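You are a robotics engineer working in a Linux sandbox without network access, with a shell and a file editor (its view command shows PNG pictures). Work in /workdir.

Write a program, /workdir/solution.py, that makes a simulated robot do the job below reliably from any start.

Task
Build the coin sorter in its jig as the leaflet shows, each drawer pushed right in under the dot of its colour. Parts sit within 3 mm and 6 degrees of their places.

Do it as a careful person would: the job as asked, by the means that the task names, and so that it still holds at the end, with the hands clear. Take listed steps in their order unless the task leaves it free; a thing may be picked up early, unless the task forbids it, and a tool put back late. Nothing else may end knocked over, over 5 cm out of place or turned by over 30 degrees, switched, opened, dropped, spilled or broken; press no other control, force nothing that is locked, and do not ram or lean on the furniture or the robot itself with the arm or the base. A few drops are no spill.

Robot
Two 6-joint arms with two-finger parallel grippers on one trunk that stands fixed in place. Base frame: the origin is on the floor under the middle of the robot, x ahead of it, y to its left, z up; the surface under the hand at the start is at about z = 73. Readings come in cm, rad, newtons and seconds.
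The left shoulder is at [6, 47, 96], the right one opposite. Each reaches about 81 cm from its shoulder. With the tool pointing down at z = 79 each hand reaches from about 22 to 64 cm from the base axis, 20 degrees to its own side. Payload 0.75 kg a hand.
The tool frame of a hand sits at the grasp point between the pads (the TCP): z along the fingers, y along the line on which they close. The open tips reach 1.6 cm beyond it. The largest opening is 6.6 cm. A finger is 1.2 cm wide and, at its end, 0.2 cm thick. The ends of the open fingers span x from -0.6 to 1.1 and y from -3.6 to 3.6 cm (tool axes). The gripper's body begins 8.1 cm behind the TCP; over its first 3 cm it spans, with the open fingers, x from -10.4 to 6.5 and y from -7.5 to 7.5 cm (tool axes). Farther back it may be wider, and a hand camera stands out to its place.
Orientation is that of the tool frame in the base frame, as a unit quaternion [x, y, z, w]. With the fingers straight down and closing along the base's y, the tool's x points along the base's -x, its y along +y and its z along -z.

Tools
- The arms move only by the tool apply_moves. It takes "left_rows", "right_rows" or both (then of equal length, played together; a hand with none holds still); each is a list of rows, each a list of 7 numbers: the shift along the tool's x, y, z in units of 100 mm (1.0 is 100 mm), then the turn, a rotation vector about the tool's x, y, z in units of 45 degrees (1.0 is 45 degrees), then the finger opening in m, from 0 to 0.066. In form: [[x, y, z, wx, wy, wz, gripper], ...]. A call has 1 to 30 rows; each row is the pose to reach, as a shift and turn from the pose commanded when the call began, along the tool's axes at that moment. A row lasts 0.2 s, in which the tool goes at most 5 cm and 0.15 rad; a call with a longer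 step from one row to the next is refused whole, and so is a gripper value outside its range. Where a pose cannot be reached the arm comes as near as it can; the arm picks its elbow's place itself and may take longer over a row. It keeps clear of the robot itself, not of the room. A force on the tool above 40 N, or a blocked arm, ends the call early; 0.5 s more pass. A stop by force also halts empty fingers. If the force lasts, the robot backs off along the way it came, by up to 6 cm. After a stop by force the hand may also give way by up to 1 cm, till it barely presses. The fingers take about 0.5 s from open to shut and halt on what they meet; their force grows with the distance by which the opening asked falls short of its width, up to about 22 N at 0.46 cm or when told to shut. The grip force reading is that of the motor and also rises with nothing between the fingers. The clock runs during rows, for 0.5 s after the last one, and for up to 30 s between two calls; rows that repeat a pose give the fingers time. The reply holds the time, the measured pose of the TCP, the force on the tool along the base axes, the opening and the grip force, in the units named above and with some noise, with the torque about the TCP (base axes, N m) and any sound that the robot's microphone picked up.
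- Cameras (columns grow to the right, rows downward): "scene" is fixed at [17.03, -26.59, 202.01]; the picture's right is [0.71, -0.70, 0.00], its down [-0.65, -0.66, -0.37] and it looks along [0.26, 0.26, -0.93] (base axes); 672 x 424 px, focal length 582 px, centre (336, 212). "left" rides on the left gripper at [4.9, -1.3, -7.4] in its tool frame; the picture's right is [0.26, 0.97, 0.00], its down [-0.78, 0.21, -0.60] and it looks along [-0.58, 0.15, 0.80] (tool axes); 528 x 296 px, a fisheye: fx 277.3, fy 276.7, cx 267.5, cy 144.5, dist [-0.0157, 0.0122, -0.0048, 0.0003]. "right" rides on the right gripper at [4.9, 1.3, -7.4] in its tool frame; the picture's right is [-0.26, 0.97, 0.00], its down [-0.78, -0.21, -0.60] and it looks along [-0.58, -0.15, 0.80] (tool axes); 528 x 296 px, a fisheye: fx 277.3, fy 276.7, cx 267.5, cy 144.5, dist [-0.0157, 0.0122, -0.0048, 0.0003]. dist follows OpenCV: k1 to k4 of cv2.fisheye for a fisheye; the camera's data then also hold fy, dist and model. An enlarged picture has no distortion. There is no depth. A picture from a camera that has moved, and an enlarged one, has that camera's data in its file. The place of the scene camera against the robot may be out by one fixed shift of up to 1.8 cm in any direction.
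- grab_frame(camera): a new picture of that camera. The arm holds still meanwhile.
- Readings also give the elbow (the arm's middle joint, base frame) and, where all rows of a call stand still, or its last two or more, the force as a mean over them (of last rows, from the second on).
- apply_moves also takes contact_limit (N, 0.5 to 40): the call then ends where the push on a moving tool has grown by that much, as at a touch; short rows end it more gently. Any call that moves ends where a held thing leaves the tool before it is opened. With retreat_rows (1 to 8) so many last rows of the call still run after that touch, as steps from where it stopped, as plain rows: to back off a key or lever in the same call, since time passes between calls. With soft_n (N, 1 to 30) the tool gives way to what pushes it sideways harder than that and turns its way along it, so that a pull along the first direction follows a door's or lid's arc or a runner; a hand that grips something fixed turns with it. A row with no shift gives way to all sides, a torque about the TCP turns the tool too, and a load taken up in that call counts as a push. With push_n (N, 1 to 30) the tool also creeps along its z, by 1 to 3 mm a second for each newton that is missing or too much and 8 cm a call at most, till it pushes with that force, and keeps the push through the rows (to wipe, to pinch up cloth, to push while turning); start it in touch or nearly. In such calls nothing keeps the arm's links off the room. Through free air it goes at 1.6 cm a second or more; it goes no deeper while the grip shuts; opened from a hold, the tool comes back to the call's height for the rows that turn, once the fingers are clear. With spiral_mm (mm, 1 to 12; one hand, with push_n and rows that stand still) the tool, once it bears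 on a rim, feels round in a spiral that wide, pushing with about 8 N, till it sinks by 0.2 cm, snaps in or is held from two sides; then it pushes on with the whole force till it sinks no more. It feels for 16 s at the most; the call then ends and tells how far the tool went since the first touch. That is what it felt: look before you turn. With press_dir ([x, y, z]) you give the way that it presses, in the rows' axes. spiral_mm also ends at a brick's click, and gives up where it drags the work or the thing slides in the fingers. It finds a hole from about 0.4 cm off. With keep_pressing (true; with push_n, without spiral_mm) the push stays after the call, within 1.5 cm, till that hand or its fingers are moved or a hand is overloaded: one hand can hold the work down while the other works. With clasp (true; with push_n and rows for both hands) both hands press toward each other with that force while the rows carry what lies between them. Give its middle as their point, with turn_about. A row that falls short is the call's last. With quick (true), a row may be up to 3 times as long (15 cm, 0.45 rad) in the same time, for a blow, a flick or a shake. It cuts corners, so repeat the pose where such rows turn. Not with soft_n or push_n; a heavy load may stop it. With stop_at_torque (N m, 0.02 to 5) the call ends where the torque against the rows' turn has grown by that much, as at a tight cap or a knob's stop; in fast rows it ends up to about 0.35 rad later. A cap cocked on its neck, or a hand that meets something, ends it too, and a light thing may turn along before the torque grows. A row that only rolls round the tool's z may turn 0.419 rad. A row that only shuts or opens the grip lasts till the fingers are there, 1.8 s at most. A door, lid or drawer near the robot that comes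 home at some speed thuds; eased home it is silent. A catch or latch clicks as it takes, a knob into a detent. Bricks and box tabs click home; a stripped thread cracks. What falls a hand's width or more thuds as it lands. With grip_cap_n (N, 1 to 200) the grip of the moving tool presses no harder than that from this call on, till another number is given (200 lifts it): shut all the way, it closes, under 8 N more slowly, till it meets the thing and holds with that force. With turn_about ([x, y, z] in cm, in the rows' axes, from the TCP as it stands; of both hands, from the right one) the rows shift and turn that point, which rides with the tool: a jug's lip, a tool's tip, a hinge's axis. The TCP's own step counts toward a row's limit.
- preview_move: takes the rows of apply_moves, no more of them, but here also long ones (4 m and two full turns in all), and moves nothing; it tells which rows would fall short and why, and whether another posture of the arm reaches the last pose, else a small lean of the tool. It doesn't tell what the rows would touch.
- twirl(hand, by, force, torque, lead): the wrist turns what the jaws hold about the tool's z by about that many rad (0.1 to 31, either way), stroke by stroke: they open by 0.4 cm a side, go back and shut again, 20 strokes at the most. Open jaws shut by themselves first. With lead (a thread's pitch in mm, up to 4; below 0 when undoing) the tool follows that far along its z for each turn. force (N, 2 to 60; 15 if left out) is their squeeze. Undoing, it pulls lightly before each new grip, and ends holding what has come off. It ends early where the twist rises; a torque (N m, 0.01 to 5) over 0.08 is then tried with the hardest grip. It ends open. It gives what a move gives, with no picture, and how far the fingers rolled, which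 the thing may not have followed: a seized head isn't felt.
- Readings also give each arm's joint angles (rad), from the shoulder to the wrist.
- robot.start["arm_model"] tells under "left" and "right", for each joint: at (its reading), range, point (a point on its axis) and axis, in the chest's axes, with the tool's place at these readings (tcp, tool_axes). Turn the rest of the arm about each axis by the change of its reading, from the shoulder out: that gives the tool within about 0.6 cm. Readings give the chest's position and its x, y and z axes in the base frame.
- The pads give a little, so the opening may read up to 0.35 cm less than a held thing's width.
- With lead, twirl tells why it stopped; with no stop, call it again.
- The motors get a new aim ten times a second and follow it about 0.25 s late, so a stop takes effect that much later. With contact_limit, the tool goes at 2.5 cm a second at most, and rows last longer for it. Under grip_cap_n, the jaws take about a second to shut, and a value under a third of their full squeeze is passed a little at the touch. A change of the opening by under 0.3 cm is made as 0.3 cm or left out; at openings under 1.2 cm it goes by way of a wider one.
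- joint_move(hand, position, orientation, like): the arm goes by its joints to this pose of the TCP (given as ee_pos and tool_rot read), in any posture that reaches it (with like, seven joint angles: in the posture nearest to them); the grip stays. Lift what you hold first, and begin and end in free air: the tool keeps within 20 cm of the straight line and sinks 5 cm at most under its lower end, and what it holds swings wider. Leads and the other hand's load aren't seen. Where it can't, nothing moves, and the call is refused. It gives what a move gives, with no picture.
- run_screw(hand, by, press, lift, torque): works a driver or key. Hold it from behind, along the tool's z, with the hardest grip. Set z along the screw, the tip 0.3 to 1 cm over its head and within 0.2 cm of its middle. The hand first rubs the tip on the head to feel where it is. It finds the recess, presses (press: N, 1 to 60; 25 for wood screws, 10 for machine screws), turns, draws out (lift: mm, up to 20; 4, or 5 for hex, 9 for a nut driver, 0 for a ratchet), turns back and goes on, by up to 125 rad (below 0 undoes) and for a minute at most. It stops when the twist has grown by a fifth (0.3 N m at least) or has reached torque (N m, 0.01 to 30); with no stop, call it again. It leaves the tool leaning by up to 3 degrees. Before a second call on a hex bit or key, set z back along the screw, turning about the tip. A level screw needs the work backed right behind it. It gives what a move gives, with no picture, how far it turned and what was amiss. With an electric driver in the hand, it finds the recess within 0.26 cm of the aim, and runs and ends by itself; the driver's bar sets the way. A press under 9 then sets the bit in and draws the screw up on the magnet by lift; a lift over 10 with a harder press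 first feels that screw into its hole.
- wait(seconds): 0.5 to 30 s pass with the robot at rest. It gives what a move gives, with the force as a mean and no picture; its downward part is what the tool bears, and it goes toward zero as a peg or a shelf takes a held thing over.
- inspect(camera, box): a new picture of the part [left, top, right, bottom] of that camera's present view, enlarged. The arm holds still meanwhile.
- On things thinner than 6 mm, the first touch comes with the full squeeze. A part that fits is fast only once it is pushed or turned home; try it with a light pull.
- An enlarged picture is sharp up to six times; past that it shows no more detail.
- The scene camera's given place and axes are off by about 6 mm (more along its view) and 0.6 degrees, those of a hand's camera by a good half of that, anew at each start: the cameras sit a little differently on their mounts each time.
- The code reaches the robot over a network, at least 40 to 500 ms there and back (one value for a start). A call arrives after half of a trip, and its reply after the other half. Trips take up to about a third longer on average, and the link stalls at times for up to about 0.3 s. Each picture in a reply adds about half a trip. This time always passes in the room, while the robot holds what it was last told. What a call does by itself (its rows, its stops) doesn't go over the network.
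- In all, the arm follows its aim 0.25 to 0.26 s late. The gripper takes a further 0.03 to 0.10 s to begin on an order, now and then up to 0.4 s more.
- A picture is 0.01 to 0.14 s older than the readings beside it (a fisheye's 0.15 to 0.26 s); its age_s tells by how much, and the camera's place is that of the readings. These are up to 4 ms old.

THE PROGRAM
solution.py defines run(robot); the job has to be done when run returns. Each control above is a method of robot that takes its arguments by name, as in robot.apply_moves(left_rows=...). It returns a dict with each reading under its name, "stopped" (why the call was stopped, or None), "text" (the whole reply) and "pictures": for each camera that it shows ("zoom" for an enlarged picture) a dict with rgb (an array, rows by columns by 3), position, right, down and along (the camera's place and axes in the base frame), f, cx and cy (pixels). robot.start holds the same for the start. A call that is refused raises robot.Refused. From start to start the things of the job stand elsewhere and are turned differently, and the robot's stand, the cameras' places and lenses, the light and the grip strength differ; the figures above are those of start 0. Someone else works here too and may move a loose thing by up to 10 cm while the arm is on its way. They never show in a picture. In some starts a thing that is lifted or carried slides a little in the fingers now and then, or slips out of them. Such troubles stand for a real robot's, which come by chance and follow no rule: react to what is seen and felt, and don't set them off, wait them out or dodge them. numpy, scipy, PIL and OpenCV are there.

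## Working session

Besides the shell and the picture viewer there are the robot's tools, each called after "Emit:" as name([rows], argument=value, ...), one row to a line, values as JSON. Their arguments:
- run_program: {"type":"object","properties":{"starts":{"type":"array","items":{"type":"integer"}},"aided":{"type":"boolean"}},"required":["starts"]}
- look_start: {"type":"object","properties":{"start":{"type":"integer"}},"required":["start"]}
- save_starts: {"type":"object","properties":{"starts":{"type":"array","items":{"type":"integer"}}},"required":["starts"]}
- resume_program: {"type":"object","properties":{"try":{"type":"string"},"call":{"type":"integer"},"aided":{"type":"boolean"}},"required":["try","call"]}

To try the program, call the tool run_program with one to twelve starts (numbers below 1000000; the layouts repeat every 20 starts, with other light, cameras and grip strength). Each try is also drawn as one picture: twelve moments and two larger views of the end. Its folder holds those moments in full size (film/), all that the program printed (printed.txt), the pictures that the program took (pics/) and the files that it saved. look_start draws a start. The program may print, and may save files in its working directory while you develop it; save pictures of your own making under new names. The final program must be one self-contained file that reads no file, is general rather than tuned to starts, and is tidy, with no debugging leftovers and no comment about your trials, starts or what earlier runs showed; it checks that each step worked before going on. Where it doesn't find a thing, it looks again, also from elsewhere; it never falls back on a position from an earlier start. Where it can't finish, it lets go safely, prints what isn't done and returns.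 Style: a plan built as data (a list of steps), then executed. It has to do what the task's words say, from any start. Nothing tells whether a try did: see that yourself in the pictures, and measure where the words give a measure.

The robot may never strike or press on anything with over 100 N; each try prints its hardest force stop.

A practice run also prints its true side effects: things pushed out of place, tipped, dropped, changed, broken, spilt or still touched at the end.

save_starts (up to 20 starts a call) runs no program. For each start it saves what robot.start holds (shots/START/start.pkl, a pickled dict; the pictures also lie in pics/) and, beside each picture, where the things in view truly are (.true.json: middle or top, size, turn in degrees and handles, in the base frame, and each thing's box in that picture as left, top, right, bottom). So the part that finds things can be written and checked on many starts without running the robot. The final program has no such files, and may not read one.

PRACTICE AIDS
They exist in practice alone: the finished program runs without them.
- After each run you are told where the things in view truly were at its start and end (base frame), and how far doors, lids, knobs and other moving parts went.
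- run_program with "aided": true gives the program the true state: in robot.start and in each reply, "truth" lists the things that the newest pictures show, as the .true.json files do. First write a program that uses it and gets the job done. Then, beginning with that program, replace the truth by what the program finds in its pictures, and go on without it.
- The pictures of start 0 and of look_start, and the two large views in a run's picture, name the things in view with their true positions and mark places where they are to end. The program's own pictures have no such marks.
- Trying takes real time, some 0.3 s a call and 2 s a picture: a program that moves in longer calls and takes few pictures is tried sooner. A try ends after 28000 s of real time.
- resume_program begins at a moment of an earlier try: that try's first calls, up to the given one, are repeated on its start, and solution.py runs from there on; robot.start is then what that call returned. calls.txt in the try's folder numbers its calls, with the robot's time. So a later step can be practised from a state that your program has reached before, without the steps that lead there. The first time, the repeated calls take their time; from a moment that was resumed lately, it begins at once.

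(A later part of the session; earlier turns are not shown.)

View /workdir/pics/a.png

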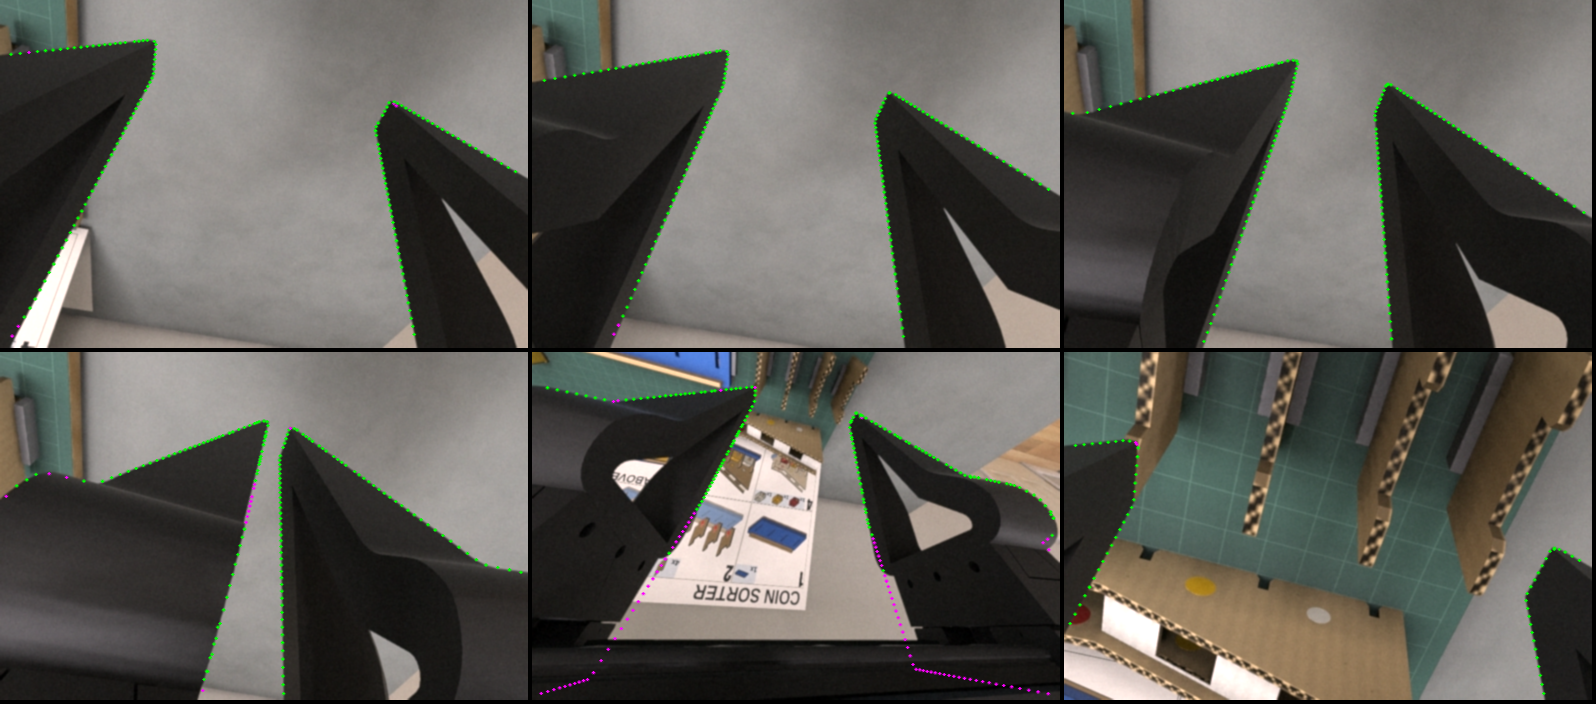

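```bash
cd /workdir; ls; ls dev; ls runs; cat dev/p0_head.py; cat dev/p2_vision.py
```

```text
dev
mont.py
pics
runs
shots
solution.py
start0
G.pkl
arm_dev.py
base0.py
cams.pkl
fine.npy
gridfit.py
hand4.pkl
p0_head.py
p2_vision.py
pfit.py
scams.pkl
shapes_dev.py
t1.py
t2.py
t3.py
t4.py
t5.py
t6.py
t7.py
t8.py
util.py
vdev.py
002_start1
002_start7
003_start0
004_start0
005_start0
"""Builds the cardboard coin sorter: four walls, the chute, three drawers."""
import math

import cv2
import numpy as np
from scipy.spatial.transform import Rotation

X, Y, Z = np.eye(3)
DEG = math.pi / 180


# ---------------------------------------------------------------- poses (4 x 4, cm)

def pose(position=(0, 0, 0), turn=(0, 0, 0)):
    T = np.eye(4)
    T[:3, :3] = Rotation.from_rotvec(np.asarray(turn, float)).as_matrix()
    T[:3, 3] = position
    return T


def inv(T):
    U = np.eye(4)
    U[:3, :3] = T[:3, :3].T
    U[:3, 3] = -T[:3, :3].T @ T[:3, 3]
    return U


def carry(T, points):
    return np.asarray(points, float) @ T[:3, :3].T + T[:3, 3]


def turn_of(T):
    return Rotation.from_matrix(T[:3, :3]).as_rotvec()


def nudged(T, step):
    """T shifted by step[:3] and turned about its own origin by step[3:], in the outer axes."""
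    U = pose(T[:3, 3] + step[:3], step[3:])
    U[:3, :3] = U[:3, :3] @ T[:3, :3]
    return U


def gap(goal, T):
    """The step that nudges T onto goal."""
    return np.r_[goal[:3, 3] - T[:3, 3], turn_of(goal @ inv(T))]


def yaw_of(T):
    return math.atan2(T[1, 0] - T[0, 1], T[0, 0] + T[1, 1])


def unit(v):
    return v / (np.linalg.norm(v, axis=-1, keepdims=True) + 1e-12)


# ---------------------------------------------------------------- pictures

class Shape:
    """A rigid thing as flat faces, with points along its edges and the faces that meet there."""

    def __init__(self, *solids):
        self.faces, self.material, points, tangents, sides = [], [], [], [], []
        for solid in solids:
            first = len(self.faces)
            owner = {}
            for corners, material in solid:
                for a, b in zip(corners, np.roll(corners, -1, 0)):
                    owner[tuple(a.round(4)), tuple(b.round(4))] = len(self.faces)
                self.faces.append(corners)
                self.material.append(material)
            for face, corners in enumerate(self.faces[first:], first):
                for a, b in zip(corners, np.roll(corners, -1, 0)):
                    count = math.ceil(np.linalg.norm(b - a) / 0.16)
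                    points.append(a + np.outer((np.arange(count) + 0.5) / count, b - a))
                    tangents += [unit(b - a)] * count
                    sides += [(face, owner.get((tuple(b.round(4)), tuple(a.round(4))), -1))] * count
        self.points, self.tangents, self.sides = np.vstack(points), np.array(tangents), np.array(sides)
        self.normals = np.array([normal_of(corners) for corners in self.faces])
        self.anchors = np.array([corners[0] for corners in self.faces])
        self.corners = np.vstack(self.faces)
        self.starts = np.cumsum([0] + [len(corners) for corners in self.faces])

    def turned_to(self, eye):
        return ((eye - self.anchors) * self.normals).sum(1) > 1e-3


class Body:
    """A shape at a pose in the mat's frame."""

    def __init__(self, name, shape, T):
        self.name, self.shape, self.T = name, shape, T


def in_front(corners, near=0.4):
    kept = []
    for a, b in zip(corners, np.roll(corners, -1, 0)):
        if a[2] >= near:
            kept.append(a)
        if (a[2] >= near) != (b[2] >= near):
            kept.append(a + (b - a) * (near - a[2]) / (b[2] - a[2]))
    return np.array(kept)


def sample(image, uv):
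    uv = (uv - 0.5).astype(np.float32)
    return cv2.remap(image, uv[..., 0], uv[..., 1], cv2.INTER_LINEAR, borderMode=cv2.BORDER_REPLICATE)


class View:
    """An undistorted picture and its camera's pose in the mat's frame."""

    def __init__(self, picture, T, gains):
        self.rgb = np.asarray(picture["rgb"], np.float32)
        self.f, self.centre = picture["f"], np.array([picture["cx"], picture["cy"]])
        self.size = np.array(self.rgb.shape[1::-1])
        self.T = T
        self.set_gains(gains)

    def set_gains(self, gains):
        self.gains = gains
        self.even = cv2.GaussianBlur(self.rgb * np.float32(gains), (0, 0), 0.7)
        r, g, b = cv2.split(cv2.GaussianBlur(self.even, (0, 0), 0.8))
        total = r + g + b + 3
        self.traits = ((r - b) / total, (2 * g - r - b) / total, np.log(total / sum(MAT_RGB)))
        self.likes = {}

    def like(self, material):
        """For each pixel, how much it looks like the material, from 0 to 1."""
        if material not in self.likes:
            far = sum((np.maximum(np.maximum(low - trait, trait - high), 0) / soft) ** 2
                      for trait, (low, high), soft in zip(self.traits, LOOKS[material], (0.025, 0.025, 0.15)))
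            self.likes[material] = np.exp(-0.5 * far)
        return self.likes[material]

    def balance(self, bodies, loosely=False):
        """Sets the colour gains so that the mat has its usual colour."""
        mat = self.render(bodies)[1] == MAT
        if not loosely:
            mat &= (self.traits[1] > 0.07) & (abs(self.traits[0] + 0.06) < 0.07)
        if mat.sum() > 1500:
            colour = np.median(self.rgb[mat], 0)
            lit = np.percentile(self.rgb[mat].sum(1), 70) / colour.sum()
            self.set_gains(np.array(MAT_RGB) / (colour * lit))

    def project(self, points):
        local = carry(inv(self.T), points)
        depth = np.maximum(local[..., 2], 1e-3)
        return local[..., :2] / depth[..., None] * self.f + self.centre, depth

    def inside(self, uv, margin):
        return ((uv > margin) & (uv < self.size - margin)).all(-1)

    def ray(self, uv):
        local = (np.asarray(uv, float) - self.centre) / self.f
        return np.concatenate([local, np.ones_like(local[..., :1])], -1) @ self.T[:3, :3].T

    def render(self, bodies):
        """Nearness (1 / depth), material and body number of what each pixel should show."""
        width, height = self.size
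        nearness = np.zeros((height, width), np.float32)
        material = np.zeros((height, width), np.uint8)
        number = np.full((height, width), -1, np.int8)
        xs, ys = (np.float32((np.arange(n) + 0.5 - c) / self.f) for n, c in zip(self.size, self.centre))
        for index, body in enumerate(bodies):
            shape, M = body.shape, inv(self.T) @ body.T
            corners, normals = carry(M, shape.corners), shape.normals @ M[:3, :3].T
            for face in np.flatnonzero(shape.turned_to(inv(M)[:3, 3])):
                ring = corners[shape.starts[face]:shape.starts[face + 1]]
                a, b, c = np.float32(normals[face] / (normals[face] @ ring[0]))
                if ring[:, 2].min() < 0.4:
                    ring = in_front(ring)
                    if len(ring) < 3:
                        continue
                uv = ring[:, :2] / ring[:, 2:] * self.f + self.centre - 0.5
                x0, y0 = np.maximum(uv.min(0), 0).astype(int)
                x1, y1 = np.minimum(uv.max(0) + 2, self.size).astype(int)
                if x1 <= x0 or y1 <= y0:
                    continue
                mask = np.zeros((y1 - y0, x1 - x0), np.uint8)
                cv2.fillPoly(mask, [((uv - (x0, y0)) * 8).round().astype(np.int32)], 1, shift=3)
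                here = np.minimum(a * xs[x0:x1] + b * ys[y0:y1, None] + c, 1 / ring[:, 2].min())
                mask = (mask > 0) & (here > nearness[y0:y1, x0:x1])
                nearness[y0:y1, x0:x1][mask] = here[mask]
                material[y0:y1, x0:x1][mask] = shape.material[face]
                number[y0:y1, x0:x1][mask] = index
        return nearness, material, number

    def across(self, points, tangents):
        """Pixels of the points, and the unit vectors across their edges."""
        uv, depth = self.project(points)
        along = unit(self.project(points + 0.01 * tangents)[0] - uv)
        return uv, along[:, ::-1] * (1, -1), depth

    def edges(self, bodies, index, maps):
        """The visible points of a body's edges that part two unlike materials."""
        nearness, material, number = maps
        shape, T = bodies[index].shape, bodies[index].T
        front = np.append(shape.turned_to(carry(inv(T), self.T[:3, 3])), False)
        own, twin = shape.sides.T
        picked = np.flatnonzero(front[own] & (~front[twin] | (own < twin)))
        points, tangents = carry(T, shape.points[picked]), shape.tangents[picked] @ T[:3, :3].T
        uv, normal, depth = self.across(points, tangents)
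        ok = self.inside(uv, 6) & (depth > 1)
        picked, points, uv, normal, depth = picked[ok], points[ok], uv[ok], normal[ok], depth[ok]
        (iu, iv), (ou, ov), (cu, cv) = ((uv + k * normal).astype(int).T for k in (2.5, -2.5, -1))
        inner, outer = material[iv, iu], material[ov, ou]
        ok = (number[iv, iu] == index) & (FAMILY[inner] != FAMILY[outer])
        ok &= nearness[cv, cu] * (depth - 0.1 - 6 * depth / self.f) < 1
        cell = (uv // 5).astype(int) @ (1, 1000) + 10 ** 6 * own[picked]
        keep = np.flatnonzero(ok)[np.unique(cell[ok], return_index=True)[1]]
        return Marks(self, points[keep], uv[keep], normal[keep], inner[keep], outer[keep], picked[keep])

    def grid(self, maps):
        """The points of the mat's grid lines that are in plain sight."""
        clear = cv2.erode(np.uint8((maps[1] == MAT) & (self.like(MAT) > 0.3)), np.ones((9, 9), np.uint8))
        uv, normal, depth = self.across(GRID[:, :3], GRID[:, 3:])
        ok = np.flatnonzero(self.inside(uv, 8) & (depth > 1) & (depth < self.f / 9))
        ok = ok[clear[uv[ok, 1].astype(int), uv[ok, 0].astype(int)] > 0]
        ok = ok[np.unique((uv[ok] // 9).astype(int) @ (1, 1000), return_index=True)[1]]
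        return Marks(self, GRID[ok, :3], uv[ok], normal[ok], None, None, ok)


class Marks:
    """Points of the model in one view, and how well the picture fits each at offsets across it."""

    def __init__(self, view, points, uv, normal, inner, outer, index):
        self.view, self.points, self.uv, self.normal = view, points, uv, normal
        self.inner, self.outer, self.index = inner, outer, index

    def profile(self, image, reach, which=slice(None)):
        uv, normal = self.uv[which], self.normal[which]
        line = uv[:, None] + np.arange(-reach, reach + 1)[:, None] * normal[:, None]
        along = normal[:, None, ::-1] * (1, -1)
        return np.mean([sample(image, line + k * along) for k in (-2, 0, 2)], 0)

    def search(self, reach):
        """Sets fit (per point and offset) and offset (the same, refined below a pixel)."""
        steps = np.arange(-reach, reach + 1)
        self.fit = np.zeros((len(self.uv), len(steps)))
        self.offset = self.fit + steps
        if not len(self.uv):
            return self
        colour = self.profile(self.view.even, reach + 4)
        at = lambda a, k: a[:, 4 + k:a.shape[1] - 4 + k]
        if self.inner is None:
            light = np.log(colour.sum(2) + 10)
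            low, peak, high = (at(light, k) - (at(light, k - 3) + at(light, k + 3)) / 2 for k in (-1, 0, 1))
            ridge = at(light, 0) - np.maximum(at(light, -4), at(light, 4))
            self.fit = 0.7 * np.clip(ridge / 0.04, 0, 1) ** 2
        else:
            for materials, sign in ((self.inner, 1), (self.outer, -1)):
                for material in np.unique(materials):
                    which = materials == material
                    like = self.profile(self.view.like(material), reach + 4, which)
                    step = at(like, 3) + at(like, 4) - at(like, -3) - at(like, -4)
                    self.fit[which] += sign * step / 4
            self.fit = np.clip(self.fit * 1.2, 0, 1) ** 2
            contrast = unit(at(colour, 3) - at(colour, -3))
            low, peak, high = (((at(colour, k + 1) - at(colour, k - 1)) * contrast).sum(2) for k in (-1, 0, 1))
            self.fit *= np.clip(peak / 6, 0, 1)
        self.fit *= (peak >= low) & (peak > high)
        self.offset += np.clip(0.5 * (low - high) / np.minimum(low - 2 * peak + high, -1e-6), -0.5, 0.5)
        return self

    def shifts(self, T):
        """How far each point moves across its edge when T carries it, and the rates per nudge of T."""
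        view = self.view
        points = carry(T, self.points)
        uv, depth = view.project(points)
        slope = np.c_[self.normal * view.f, -((uv - view.centre) * self.normal).sum(1)] / depth[:, None]
        slope = slope @ view.T[:3, :3].T
        return ((uv - self.uv) * self.normal).sum(1), slope, points

    def support(self, T=np.eye(4), within=1.5):
        """The number of points that the picture confirms."""
        near = abs(self.offset - self.shifts(T)[0][:, None]) < within
        return int(((self.fit * near).max(1, initial=0) > 0.15).sum())


def settle(marks, T, prior, stiffness, reach):
    """The pose, near prior, at which the marks (taken at pose T) best meet their edges."""
    back, spread, information = inv(T), reach / 2, stiffness
    while True:
        information, pull = stiffness.copy(), stiffness @ gap(prior, T)
        for m in marks:
            shift, slope, points = m.shifts(T @ back)
            miss = m.offset - shift[:, None]
            weight = m.fit * np.exp(-0.5 * (miss / spread) ** 2)
            total = weight.sum(1)
            miss = (weight * miss).sum(1) / (total + 1e-9)
            weight = np.minimum(total, 1) / max(1.0, spread / 3) ** 2
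            rates = np.c_[slope, np.cross(points - T[:3, 3], slope)]
            information += rates.T @ (rates * weight[:, None])
            pull += rates.T @ (weight * miss)
        T = nudged(T, np.linalg.solve(information, pull))
        if spread <= max(0.8, reach / 12):
            return T, information
        spread *= 0.8


def stiffness_of(shift, turn, axes=np.eye(3)):
    """The weight of a guess that is good to so many cm and degrees along the given axes."""
    both = np.kron(np.eye(2), axes)
    return both @ np.diag(1 / np.r_[np.ones(3) * shift, np.ones(3) * turn * DEG] ** 2) @ both.T


class Fit:
    """A fitted pose: how many edge points confirm it, what share that is, and how sure it is."""

    def __init__(self, marks, moved, information):
        self.count = sum(m.support(moved) for m in marks)
        self.share = self.count / max(1, sum(len(m.uv) for m in marks))
        self.information = information
        self.doubt = np.sqrt(np.diag(np.linalg.inv(information)))

    def __repr__(self):
        return f"{self.count} points, {self.share:.0%}"


def fit_camera(view, bodies, landmarks, shift, turn, reaches):
    """Moves the view's camera till the landmarks and the grid lie where the picture shows them.

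    bodies() gives all that is in sight, with what rides on the camera placed anew."""
    prior = view.T
    for reach in reaches:
        scene = bodies()
        maps = view.render(scene)
        marks = [view.edges(scene, k, maps).search(reach) for k, body in enumerate(scene) if body in landmarks]
        lines = [view.grid(maps).search(reach)] if reach <= 8 else []
        stiffness = stiffness_of(shift, turn)
        T, information = settle(marks + lines, view.T, view.T @ inv(prior) @ view.T, stiffness, reach)
        fit = Fit(marks, T @ inv(view.T), information)
        fit.grid = Fit(lines, T @ inv(view.T), information)
        view.T = view.T @ inv(T) @ view.T
    return fit


def fit_body(views, bodies, parts, stiffness, reaches):
    """Moves the parts as one, about the first, till the views show them where they are."""
    prior = parts[0].T
    for reach in reaches:
        marks = []
        for view in views:
            maps = view.render(bodies)
            marks += [view.edges(bodies, bodies.index(part), maps).search(reach) for part in parts]
        T, information = settle(marks, parts[0].T, prior, stiffness, reach)
        moved = T @ inv(parts[0].T)
        for part in parts:
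            part.T = moved @ part.T
    return Fit(marks, moved, information)
```

```bash
cd /workdir; cat dev/shapes_dev.py; cat dev/vdev.py; cat dev/base0.py; cat dev/arm_dev.py; cat dev/util.py; cat mont.py
```

```text
from p0_head import *
OTHER, MAT, BLUE, DARKBLUE, SLOT, CARD, FLUTE, WOOD, GREY, RED, YELLOW, WHITE, RAMP, BLACK, SHADE = range(15)
NAMES='OTHER, MAT, BLUE, DARKBLUE, SLOT, CARD, FLUTE, WOOD, GREY, RED, YELLOW, WHITE, RAMP, BLACK, SHADE'.split(', ')
def flat(outline, axis, level):
    o=np.asarray(outline,float)
    return np.insert(o,axis,level,axis=1)
def normal_of(v):
    return unit(np.cross(v, np.roll(v,-1,0)).sum(0))
def facing(v, direction):
    return v if normal_of(v)@direction>0 else v[::-1]
def plate(outline, axis, low, high, face, rim=None):
    e=np.eye(3)[axis]
    a=facing(flat(outline,axis,low),e); b=a+(high-low)*e
    faces=[(a[::-1],face),(b,face)]
    for i in range(len(a)):
        j=(i+1)%len(a)
        faces.append((np.array([a[i],a[j],b[j],b[i]]), face if rim is None else rim))
    return faces
def rect(a0,a1,b0,b1): return [(a0,b0),(a1,b0),(a1,b1),(a0,b1)]
def block(x0,x1,y0,y1,z0,z1,m): return plate(rect(x0,x1,y0,y1),2,z0,z1,m)
def circle(a,b,r,n=16): return [(a+r*math.cos(t),b+r*math.sin(t)) for t in np.arange(n)*2*math.pi/n]
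def rounded(a,b,r):
    return [(sa*(a-r)+r*math.cos(t),sb*(b-r)+r*math.sin(t)) for k,(sa,sb) in enumerate(((1,1),(-1,1),(-1,-1),(1,-1))) for t in (k+np.arange(4)/3)*math.pi/2]
def mirrored(half): return half+[(-a,b) for a,b in half[::-1]]
G=dict(px=5.5,py=10.5,pr=.8,pz0=.6,pz=1.8,sx=2.53,sy=.28,sp=5.8,sc=0.,rx0=4.35,rx1=5.05,ry=9.5,rz=3.0,
  jx0=5.55,jx1=6.15,jy=6.3,jz=.8,ky0=10.55,ky1=11.15,kx=3.3,
  wt=.25,wx=4.3,ws=1.1,wh=7.9,wn=2.04,wf=6.5,wc=2.35,wcz=7.45,tab=2.5,tabc=2.2,tabz=.35,
  ry0=.28,ry1=.88,rxx=2.5,rzz=1.2,
  cx=2.,ct=.5,cy=10.3,ch=9.6,cl=3.8,ck=-4.05,nw=.275,nd=1.2,nc=.43,ncz=.4,dz=2.25,d0=.63,d1=.73,d2=.85,ez=1.4,ey=9.8,
  r0=10.3,r1=7.0,r2=4.5,r3=1.3,r4=-1.4,r5=-4.05,rd=.9,
  dx=4.,dy=2.55,dh=3.6,dt=.3,df=.4,kz=2.05,k0=.5,k1=.7,k2=.55,kl=1.3,km=1.0)
class NS:
    def __init__(s,d): s.__dict__.update(d)

MAT_RGB=(75,100,92)
LOOKS={OTHER:((-.03,.05),(-.03,.04),(0,1.5)), MAT:((-.10,-.03),(.10,.19),(-.9,.4)), BLUE:((-.42,-.2),(-.17,-.04),(-.1,1)),
 DARKBLUE:((-.5,-.13),(-.2,0),(-1.6,-.45)), SLOT:((-.5,.25),(-.25,.1),(-4,-.6)), CARD:((.1,.25),(-.02,.07),(-1.3,.8)), FLUTE:((.05,.25),(-.02,.08),(-1.6,.9)),
 WOOD:((.07,.25),(-.02,.07),(-.5,1.2)), GREY:((-.04,.03),(-.04,.03),(-1.2,.8)), RED:((.25,.8),(-.8,-.2),(-2,.6)), YELLOW:((.29,.6),(.03,.25),(-1.2,.8)),
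 WHITE:((-.02,.06),(-.03,.04),(-.6,1.2)), RAMP:((-.03,.05),(-.03,.03),(.2,1.3)), BLACK:((-.08,.08),(-.06,.06),(-3,-.75)), SHADE:((.03,.3),(-.05,.08),(-3,0))}
FAMILY=np.arange(15); FAMILY[[FLUTE,WOOD,SHADE]]=CARD; FAMILY[[WHITE,RAMP,GREY]]=OTHER
GRID=np.array([(x,y,0,0,1,0) for x in range(-15,16,2) for y in np.arange(-30.8,31,.4) if abs(y%2-1)>.3]+[(x,y,0,1,0,0) for y in range(-31,32,2) for x in np.arange(-14.8,15,.4) if abs(x%2-1)>.3],float)
G.update(fz=1.45,fx0=-.05,fx1=.91,ft=.15,az=-4.,ax0=-1.7,ax1=1.9,ay0=.7,ay1=2.3,bx=2.0,bz=-5.3,br=1.2,by0=.85,by1=2.6)
def loft(rings,m):
    f=[(rings[0][::-1],m),(rings[-1],m)]
    for a,b in zip(rings,rings[1:]): f+=[(np.array([a[k-1],a[k],b[k],b[k-1]]),m) for k in range(len(a))]
    mid=np.vstack(rings).mean(0)
    return f if normal_of(f[1][0])@(rings[-1].mean(0)-mid)>0 else [(v[::-1],m) for v,m in f]
def solids(G):
    g=NS(G); S={}
    slots=[g.sp*k for k in (1.5,.5,-.5,-1.5)]
    S['plinth']=[plate(rounded(g.px,g.py,g.pr),2,0,g.pz0,SHADE),plate(rounded(g.px,g.py,g.pr),2,g.pz0,g.pz,BLUE,DARKBLUE),block(g.rx0,g.rx1,-g.ry,g.ry,g.pz,g.rz,WOOD)]
    S['plinth']+=[[(flat(rect(g.sc-g.sx,g.sc+g.sx,y-g.sy,y+g.sy),2,g.pz+.002),SLOT)] for y in slots]
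    S['jig']=[block(g.jx0,g.jx1,-g.jy,g.jy,0,g.jz,GREY),block(-g.jx1,-g.jx0,-g.jy,g.jy,0,g.jz,GREY),block(-g.kx,g.kx,g.ky0,g.ky1,0,g.jz,GREY),block(-g.kx,g.kx,-g.ky1,-g.ky0,0,g.jz,GREY)]
    S['rack']=[block(-g.rxx,g.rxx,g.ry0,g.ry1,0,g.rzz,GREY),block(-g.rxx,g.rxx,-g.ry1,-g.ry0,0,g.rzz,GREY)]
    S['wall']=[plate(mirrored([(g.tabc,0),(g.tab,g.tabz),(g.tab,g.ws),(g.wx,g.ws),(g.wx,g.wh),(g.wc,g.wh),(g.wn,g.wcz),(g.wn,g.wf)]),1,-g.wt,g.wt,CARD,FLUTE)]
    side=[(g.cy,0),(g.cy,g.ch),(g.ck,g.cl),(-g.cy,g.cl),(-g.cy,0)]
    for y in slots[::-1]: side+=[(y-g.nc,0),(y-g.nw,g.ncz),(y-g.nw,g.nd),(y+g.nw,g.nd),(y+g.nw,g.ncz),(y+g.nc,0)]
    i=g.cx-g.ct
    c=[plate(side,0,-g.cx,-i,CARD,FLUTE),plate(side,0,i,g.cx,CARD,FLUTE),plate(rect(-i,i,g.ez,g.cl),1,-g.cy,-g.ey,CARD,FLUTE)]
    top=lambda y:g.cl+(y-g.ck)*(g.ch-g.cl)/(g.cy-g.ck)-g.rd
    for a,b in ((g.r0,g.r1),(g.r2,g.r3),(g.r4,g.r5)):
        c.append(plate([(a,top(a)),(b,top(b)),(b,top(b)-.2),(a,top(a)-.2)],0,-i,i,RAMP,RAMP))
    for y,r,m in ((g.sp,g.d0,WHITE),(0,g.d1,YELLOW),(-g.sp,g.d2,RED)):
        for x in (-g.cx-.003,i-.003): c.append([(facing(flat(circle(y,g.dz,r),0,x),-X),m)])
        for x in (g.cx+.003,-i+.003): c.append([(facing(flat(circle(y,g.dz,r),0,x),X),m)])
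    S['chute']=c
    for name,m in (('red',RED),('yellow',YELLOW),('white',WHITE)):
        j=g.dy-g.dt
        d=[plate(rect(-g.dx,g.dx,-g.dy,g.dy),2,0,g.df,m,SHADE)]
        for a in (-g.dy,j): d.append(plate(rect(-g.dx,g.dx-g.dt,g.df,g.dh),1,a,a+g.dt,m,FLUTE))
        for a in (-g.dx,g.dx-g.dt): d.append(plate(rect(-j,j,g.df,g.dh),0,a,a+g.dt,m,FLUTE))
        d.append(loft([flat(circle(0,g.kz,r,10),0,-g.dx-l) for r,l in ((g.k0,0),(g.k1,g.km),(g.k2,g.kl))],WOOD))
        S[name]=d
    S['mat']=[[(flat(rect(-16,16,-32,32),2,0),MAT)]]
    for sg in (1,-1):
        rings=[flat(rect(x0,x1,sg*y0,sg*y1),2,z) for z,x0,x1,y0,y1 in ((g.fz,g.fx0,g.fx1,0,g.ft),(g.az,g.ax0,g.ax1,g.ay0,g.ay1),(-8,-2.7,2,1.,2.6))]
        S['finger%d'%sg]=[loft(rings,BLACK),plate(circle(g.bx,g.bz,g.br,12),1,*sorted((sg*g.by0,sg*g.by1)),BLACK)]
    return S
def layout():
    L=[('mat',pose()),('plinth',pose((-1,0,0))),('jig',pose((-1,0,0))),('chute',pose((11,18.5,0))),('red',pose((-7.5,-17.5,0))),('white',pose((-7.5,-26.5,0))),('yellow',pose((5.5,-22,0)))]
    for k in range(4): L+=[('wall',pose((-2,16+4.2*k,0))),('rack',pose((-2,16+4.2*k,0)))]
    return L
from shapes_dev import *
from util import load,save,stack,pickle,glob,plane
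exec(open('/workdir/dev/p2_vision.py').read())
np.set_printoptions(suppress=True,linewidth=200,precision=3)
def camT(c,org=(0,0,0)):
    R=np.array([c['right'],c['down'],c['along']]).T
    U,_,V=np.linalg.svd(R); T=np.eye(4); T[:3,:3]=U@V; T[:3,3]=c['position']-np.array(org); return T
MOUNT={}
for h,sg in (('left',1),('right',-1)):
    MOUNT[h]=camT(dict(position=np.array([4.9,-1.3*sg,-7.4]),right=[.2576*sg,.9663,0],down=[-.7769,.2068*sg,-.5947],along=[-.5746,.1537*sg,.8039]))
def draw(view,bodies,which=None,reach=3):
    im=np.clip(view.even*1.2,0,255).astype(np.uint8); maps=view.render(bodies)
    ms=[view.edges(bodies,k,maps).search(reach) for k,b in enumerate(bodies) if which is None or b in which]+[view.grid(maps).search(reach)]
    for m in ms:
        ok=((m.fit*(abs(m.offset)<1.5)).max(1,initial=0)>.15)
        for (u,v),o in zip(m.uv,ok): cv2.circle(im,(int((u-.5)*8),int((v-.5)*8)),8,(0,255,0) if o else (255,0,255),-1,cv2.LINE_AA,3)
    return im
def fingers(S,H,w): return [Body('finger',S['finger%d'%sg],H@pose((0,sg*w/2,0))) for sg in (1,-1)]
import numpy as np, pickle, time, math
from scipy.spatial.transform import Rotation as Rot
DOWN=np.array([[-1.,0,0],[0,1,0],[0,0,-1]])
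def rv(v): return Rot.from_rotvec(v).as_matrix()
def lg(R): return Rot.from_matrix(R).as_rotvec()
def rz(d): return rv([0,0,np.radians(d)])
def ry(d): return rv([0,np.radians(d),0])
def rx(d): return rv([np.radians(d),0,0])
class B:
    def __init__(s,robot):
        s.r=robot; s.last=dict(robot.start); s.log=[]; s.g={'left':.066,'right':.066}
    def up(s,o,tag):
        s.last.update({k:v for k,v in o.items()})
        s.log.append((tag,{k:v for k,v in o.items()}))
        return o
    def pose(s,h): return np.array(s.last[h+'_ee_pos']),Rot.from_quat(s.last[h+'_tool_rot']).as_matrix()
    def step(s,h,dp,dw=(0,0,0),g=None,speed=2.5,hold=0,tag='',**kw):
        p,R=s.pose(h)
        if g is not None: s.g[h]=g
        d=R.T@np.array(dp,float); w=R.T@np.array(dw,float)
        n=int(min(30-hold,max(1,math.ceil(np.linalg.norm(d)/speed),math.ceil(np.linalg.norm(w)/.12))))
        rows=[[*(d*k/n/10),*(w*k/n/(np.pi/4)),s.g[h]] for k in list(range(1,n+1))+[n]*hold]
        rows=[[float(x) for x in r] for r in rows]
        t=time.time()
        o=s.r.apply_moves(**{h+'_rows':rows},**kw)
        return s.up(o,('move',h,list(dp),list(dw),tag))
    def go(s,h,p,R,g=None,n=1,**kw):
        for i in range(n):
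            q,Q=s.pose(h)
            o=s.step(h,np.array(p)-q,lg(R@Q.T),g,**kw)
        q,Q=s.pose(h)
        print('go',h,np.round(p,2),'err',np.round(q-p,2),np.round(np.degrees(lg(Q@R.T)),2),o['stopped'],o[h+'_wrist_force'])
        return o
    def grab(s,c,tag=''): return s.up(s.r.grab_frame(camera=c),('grab',c,tag))
    def zoom(s,c,box,tag=''): return s.up(s.r.inspect(camera=c,box=[int(x) for x in box]),('zoom',c,tag))
    def save(s):
        L=[]
        for t,o in s.log:
            o=dict(o); o['pictures']={c:dict(p) for c,p in o.get('pictures',{}).items()}
            L.append((t,o))
        pickle.dump((dict(s.r.start),L),open('log.pkl','wb'))
CAM={'left':(np.array([4.9,-1.3,-7.4]),np.array([[.2576,.9663,0],[-.7769,.2068,-.5947],[-.5746,.1537,.8039]])),
     'right':(np.array([4.9,1.3,-7.4]),np.array([[-.2576,.9663,0],[-.7769,-.2068,-.5947],[-.5746,-.1537,.8039]]))}
def fish(h,p,R,P):
    t,A=CAM[h]; d=A@(R.T@(np.array(P)-p)-t); r=np.hypot(d[0],d[1]); th=np.arctan2(r,d[2])
    return 267.5+277.3*th*d[0]/r,144.5+277.3*th*d[1]/r,np.linalg.norm(d)
def lookat(b,h,P,rad,tag=''):
    u,v,d=fish(h,*b.pose(h),P); k=277*np.arctan(rad/d)
    v=min(max(v,6),290)
    kv=min(k,v,295-v)
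    return b.zoom(h,[max(0,u-k),v-kv,min(527,u+k),v+kv],tag)
def szoom(b,p,r,tag=''):
    cam=b.r.start['pictures']['scene']
    d=np.array(p,float)-cam['position']; z=d@cam['along']
    u,v=cam['cx']+cam['f']*(d@cam['right'])/z, cam['cy']+cam['f']*(d@cam['down'])/z
    h=r*cam['f']/z
    return b.zoom('scene',[int(max(0,u-h)),int(max(0,v-h*0.63)),int(min(671,u+h)),int(min(423,v+h*0.63))],tag)
from p0_head import *
class Chain:
    def __init__(s,start,h):
        m=start['arm_model'][h]; k=[0,1,3,4,5,6]
        s.chest=np.eye(4); s.chest[:3,3]=start['chest position']; s.chest[:3,:3]=np.array(start['chest axes']).T
        s.at=np.array(m['at'])[k]; s.p=np.array(m['point'])[k]; s.a=unit(np.array(m['axis'])[k]); s.lim=np.array(m['range'])[k]
        s.T=np.eye(4); s.T[:3,3]=m['tcp']; s.T[:3,:3]=Rotation.from_matrix(np.array(m['tool_axes']).T).as_matrix()
    def fk(s,q):
        T=s.chest.copy(); A=[];P=[]
        for d,p,a in zip(q-s.at,s.p,s.a):
            A.append(T[:3,:3]@a); P.append(carry(T,p)); M=pose(turn=a*d); M[:3,3]=p-M[:3,:3]@p; T=T@M
        T=T@s.T; A=np.array(A)
        return T,np.vstack([np.cross(A,T[:3,3]-np.array(P)).T,A.T])
    def ik(s,G,q):
        q=q.copy()
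        for i in range(20):
            T,J=s.fk(q); q+=np.linalg.solve(J,gap(G,T))
        return q
def rd(o,h):
    T=np.eye(4); T[:3,3]=o[h+'_ee_pos']; T[:3,:3]=Rotation.from_quat(o[h+'_tool_rot']).as_matrix(); return T
def jq(o,h): return np.array(o[h+'_joint angles'])[[0,1,3,4,5,6]]
import json, numpy as np, cv2, pickle, glob
from PIL import Image
def load(f):
    d=json.load(open(f[:-4]+'.json')); d={k:(np.array(v) if isinstance(v,list) else v) for k,v in d.items()}
    d['rgb']=np.array(Image.open(f).convert('RGB')); return d
def proj(c,P):
    d=np.asarray(P,float)-c['position']; z=d@c['along']
    return np.stack([c['cx']+c['f']*(d@c['right'])/z, c['cy']+c['f']*(d@c['down'])/z],-1)
def rect(c,x0,x1,y0,y1,z,s):
    X,Y=np.meshgrid(np.arange(x1,x0,-1/s),np.arange(y1,y0,-1/s),indexing='ij')
    uv=proj(c,np.stack([X,Y,0*X+z],-1)).astype(np.float32)
    return cv2.remap(c['rgb'],uv[...,0]-.5,uv[...,1]-.5,cv2.INTER_CUBIC)
def save(f,a): Image.fromarray(a).save(f)
def plane(c,o,a,b,ra,rb,s,gain=1.3,tick=True):
    """rectify onto plane o+u*a+v*b; u to the right, v up"""
    U,V=np.meshgrid(np.arange(ra[0]+.5/s,ra[1],1/s),np.arange(rb[1]-.5/s,rb[0],-1/s))
    P=np.array(o)+U[...,None]*np.array(a)+V[...,None]*np.array(b)
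    uv=proj(c,P).astype(np.float32)
    im=np.clip(cv2.remap(c['rgb'],uv[...,0]-.5,uv[...,1]-.5,cv2.INTER_CUBIC)*gain,0,255).astype(np.uint8)
    if tick:
        for u in np.arange(np.ceil(ra[0]),ra[1]):
            x=int((u-ra[0])*s); im[::3,x]=(255,255,0); cv2.putText(im,str(int(u)),(x+2,12),0,.45,(255,255,255),1)
        for v in np.arange(np.floor(rb[1]),rb[0],-1):
            y=int((rb[1]-v)*s); im[y,::3]=(255,255,0); cv2.putText(im,str(int(v)),(2,y-2),0,.45,(255,255,255),1)
    return im
def stack(rows):
    R=[]
    for r in rows:
        h=max(i.shape[0] for i in r); R.append(np.hstack([np.pad(i,((0,h-i.shape[0]),(0,4),(0,0))) for i in r]))
    w=max(r.shape[1] for r in R)
    return np.vstack([np.pad(r,((0,4),(0,w-r.shape[1]),(0,0))) for r in R])
import sys
from PIL import Image
def mont(files,out,cols=2,scale=1.0):
    ims=[Image.open(f).convert('RGB') for f in files]
    w=max(i.width for i in ims);h=max(i.height for i in ims)
    rows=(len(ims)+cols-1)//cols
    im=Image.new('RGB',(w*cols,h*rows))
    for k,i in enumerate(ims): im.paste(i,((k%cols)*w,(k//cols)*h))
    if scale!=1: im=im.resize((int(im.width*scale),int(im.height*scale)),Image.LANCZOS)
    im.save(out)
if __name__=='__main__':
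    mont(sys.argv[4:],sys.argv[1],int(sys.argv[2]),float(sys.argv[3]))
```

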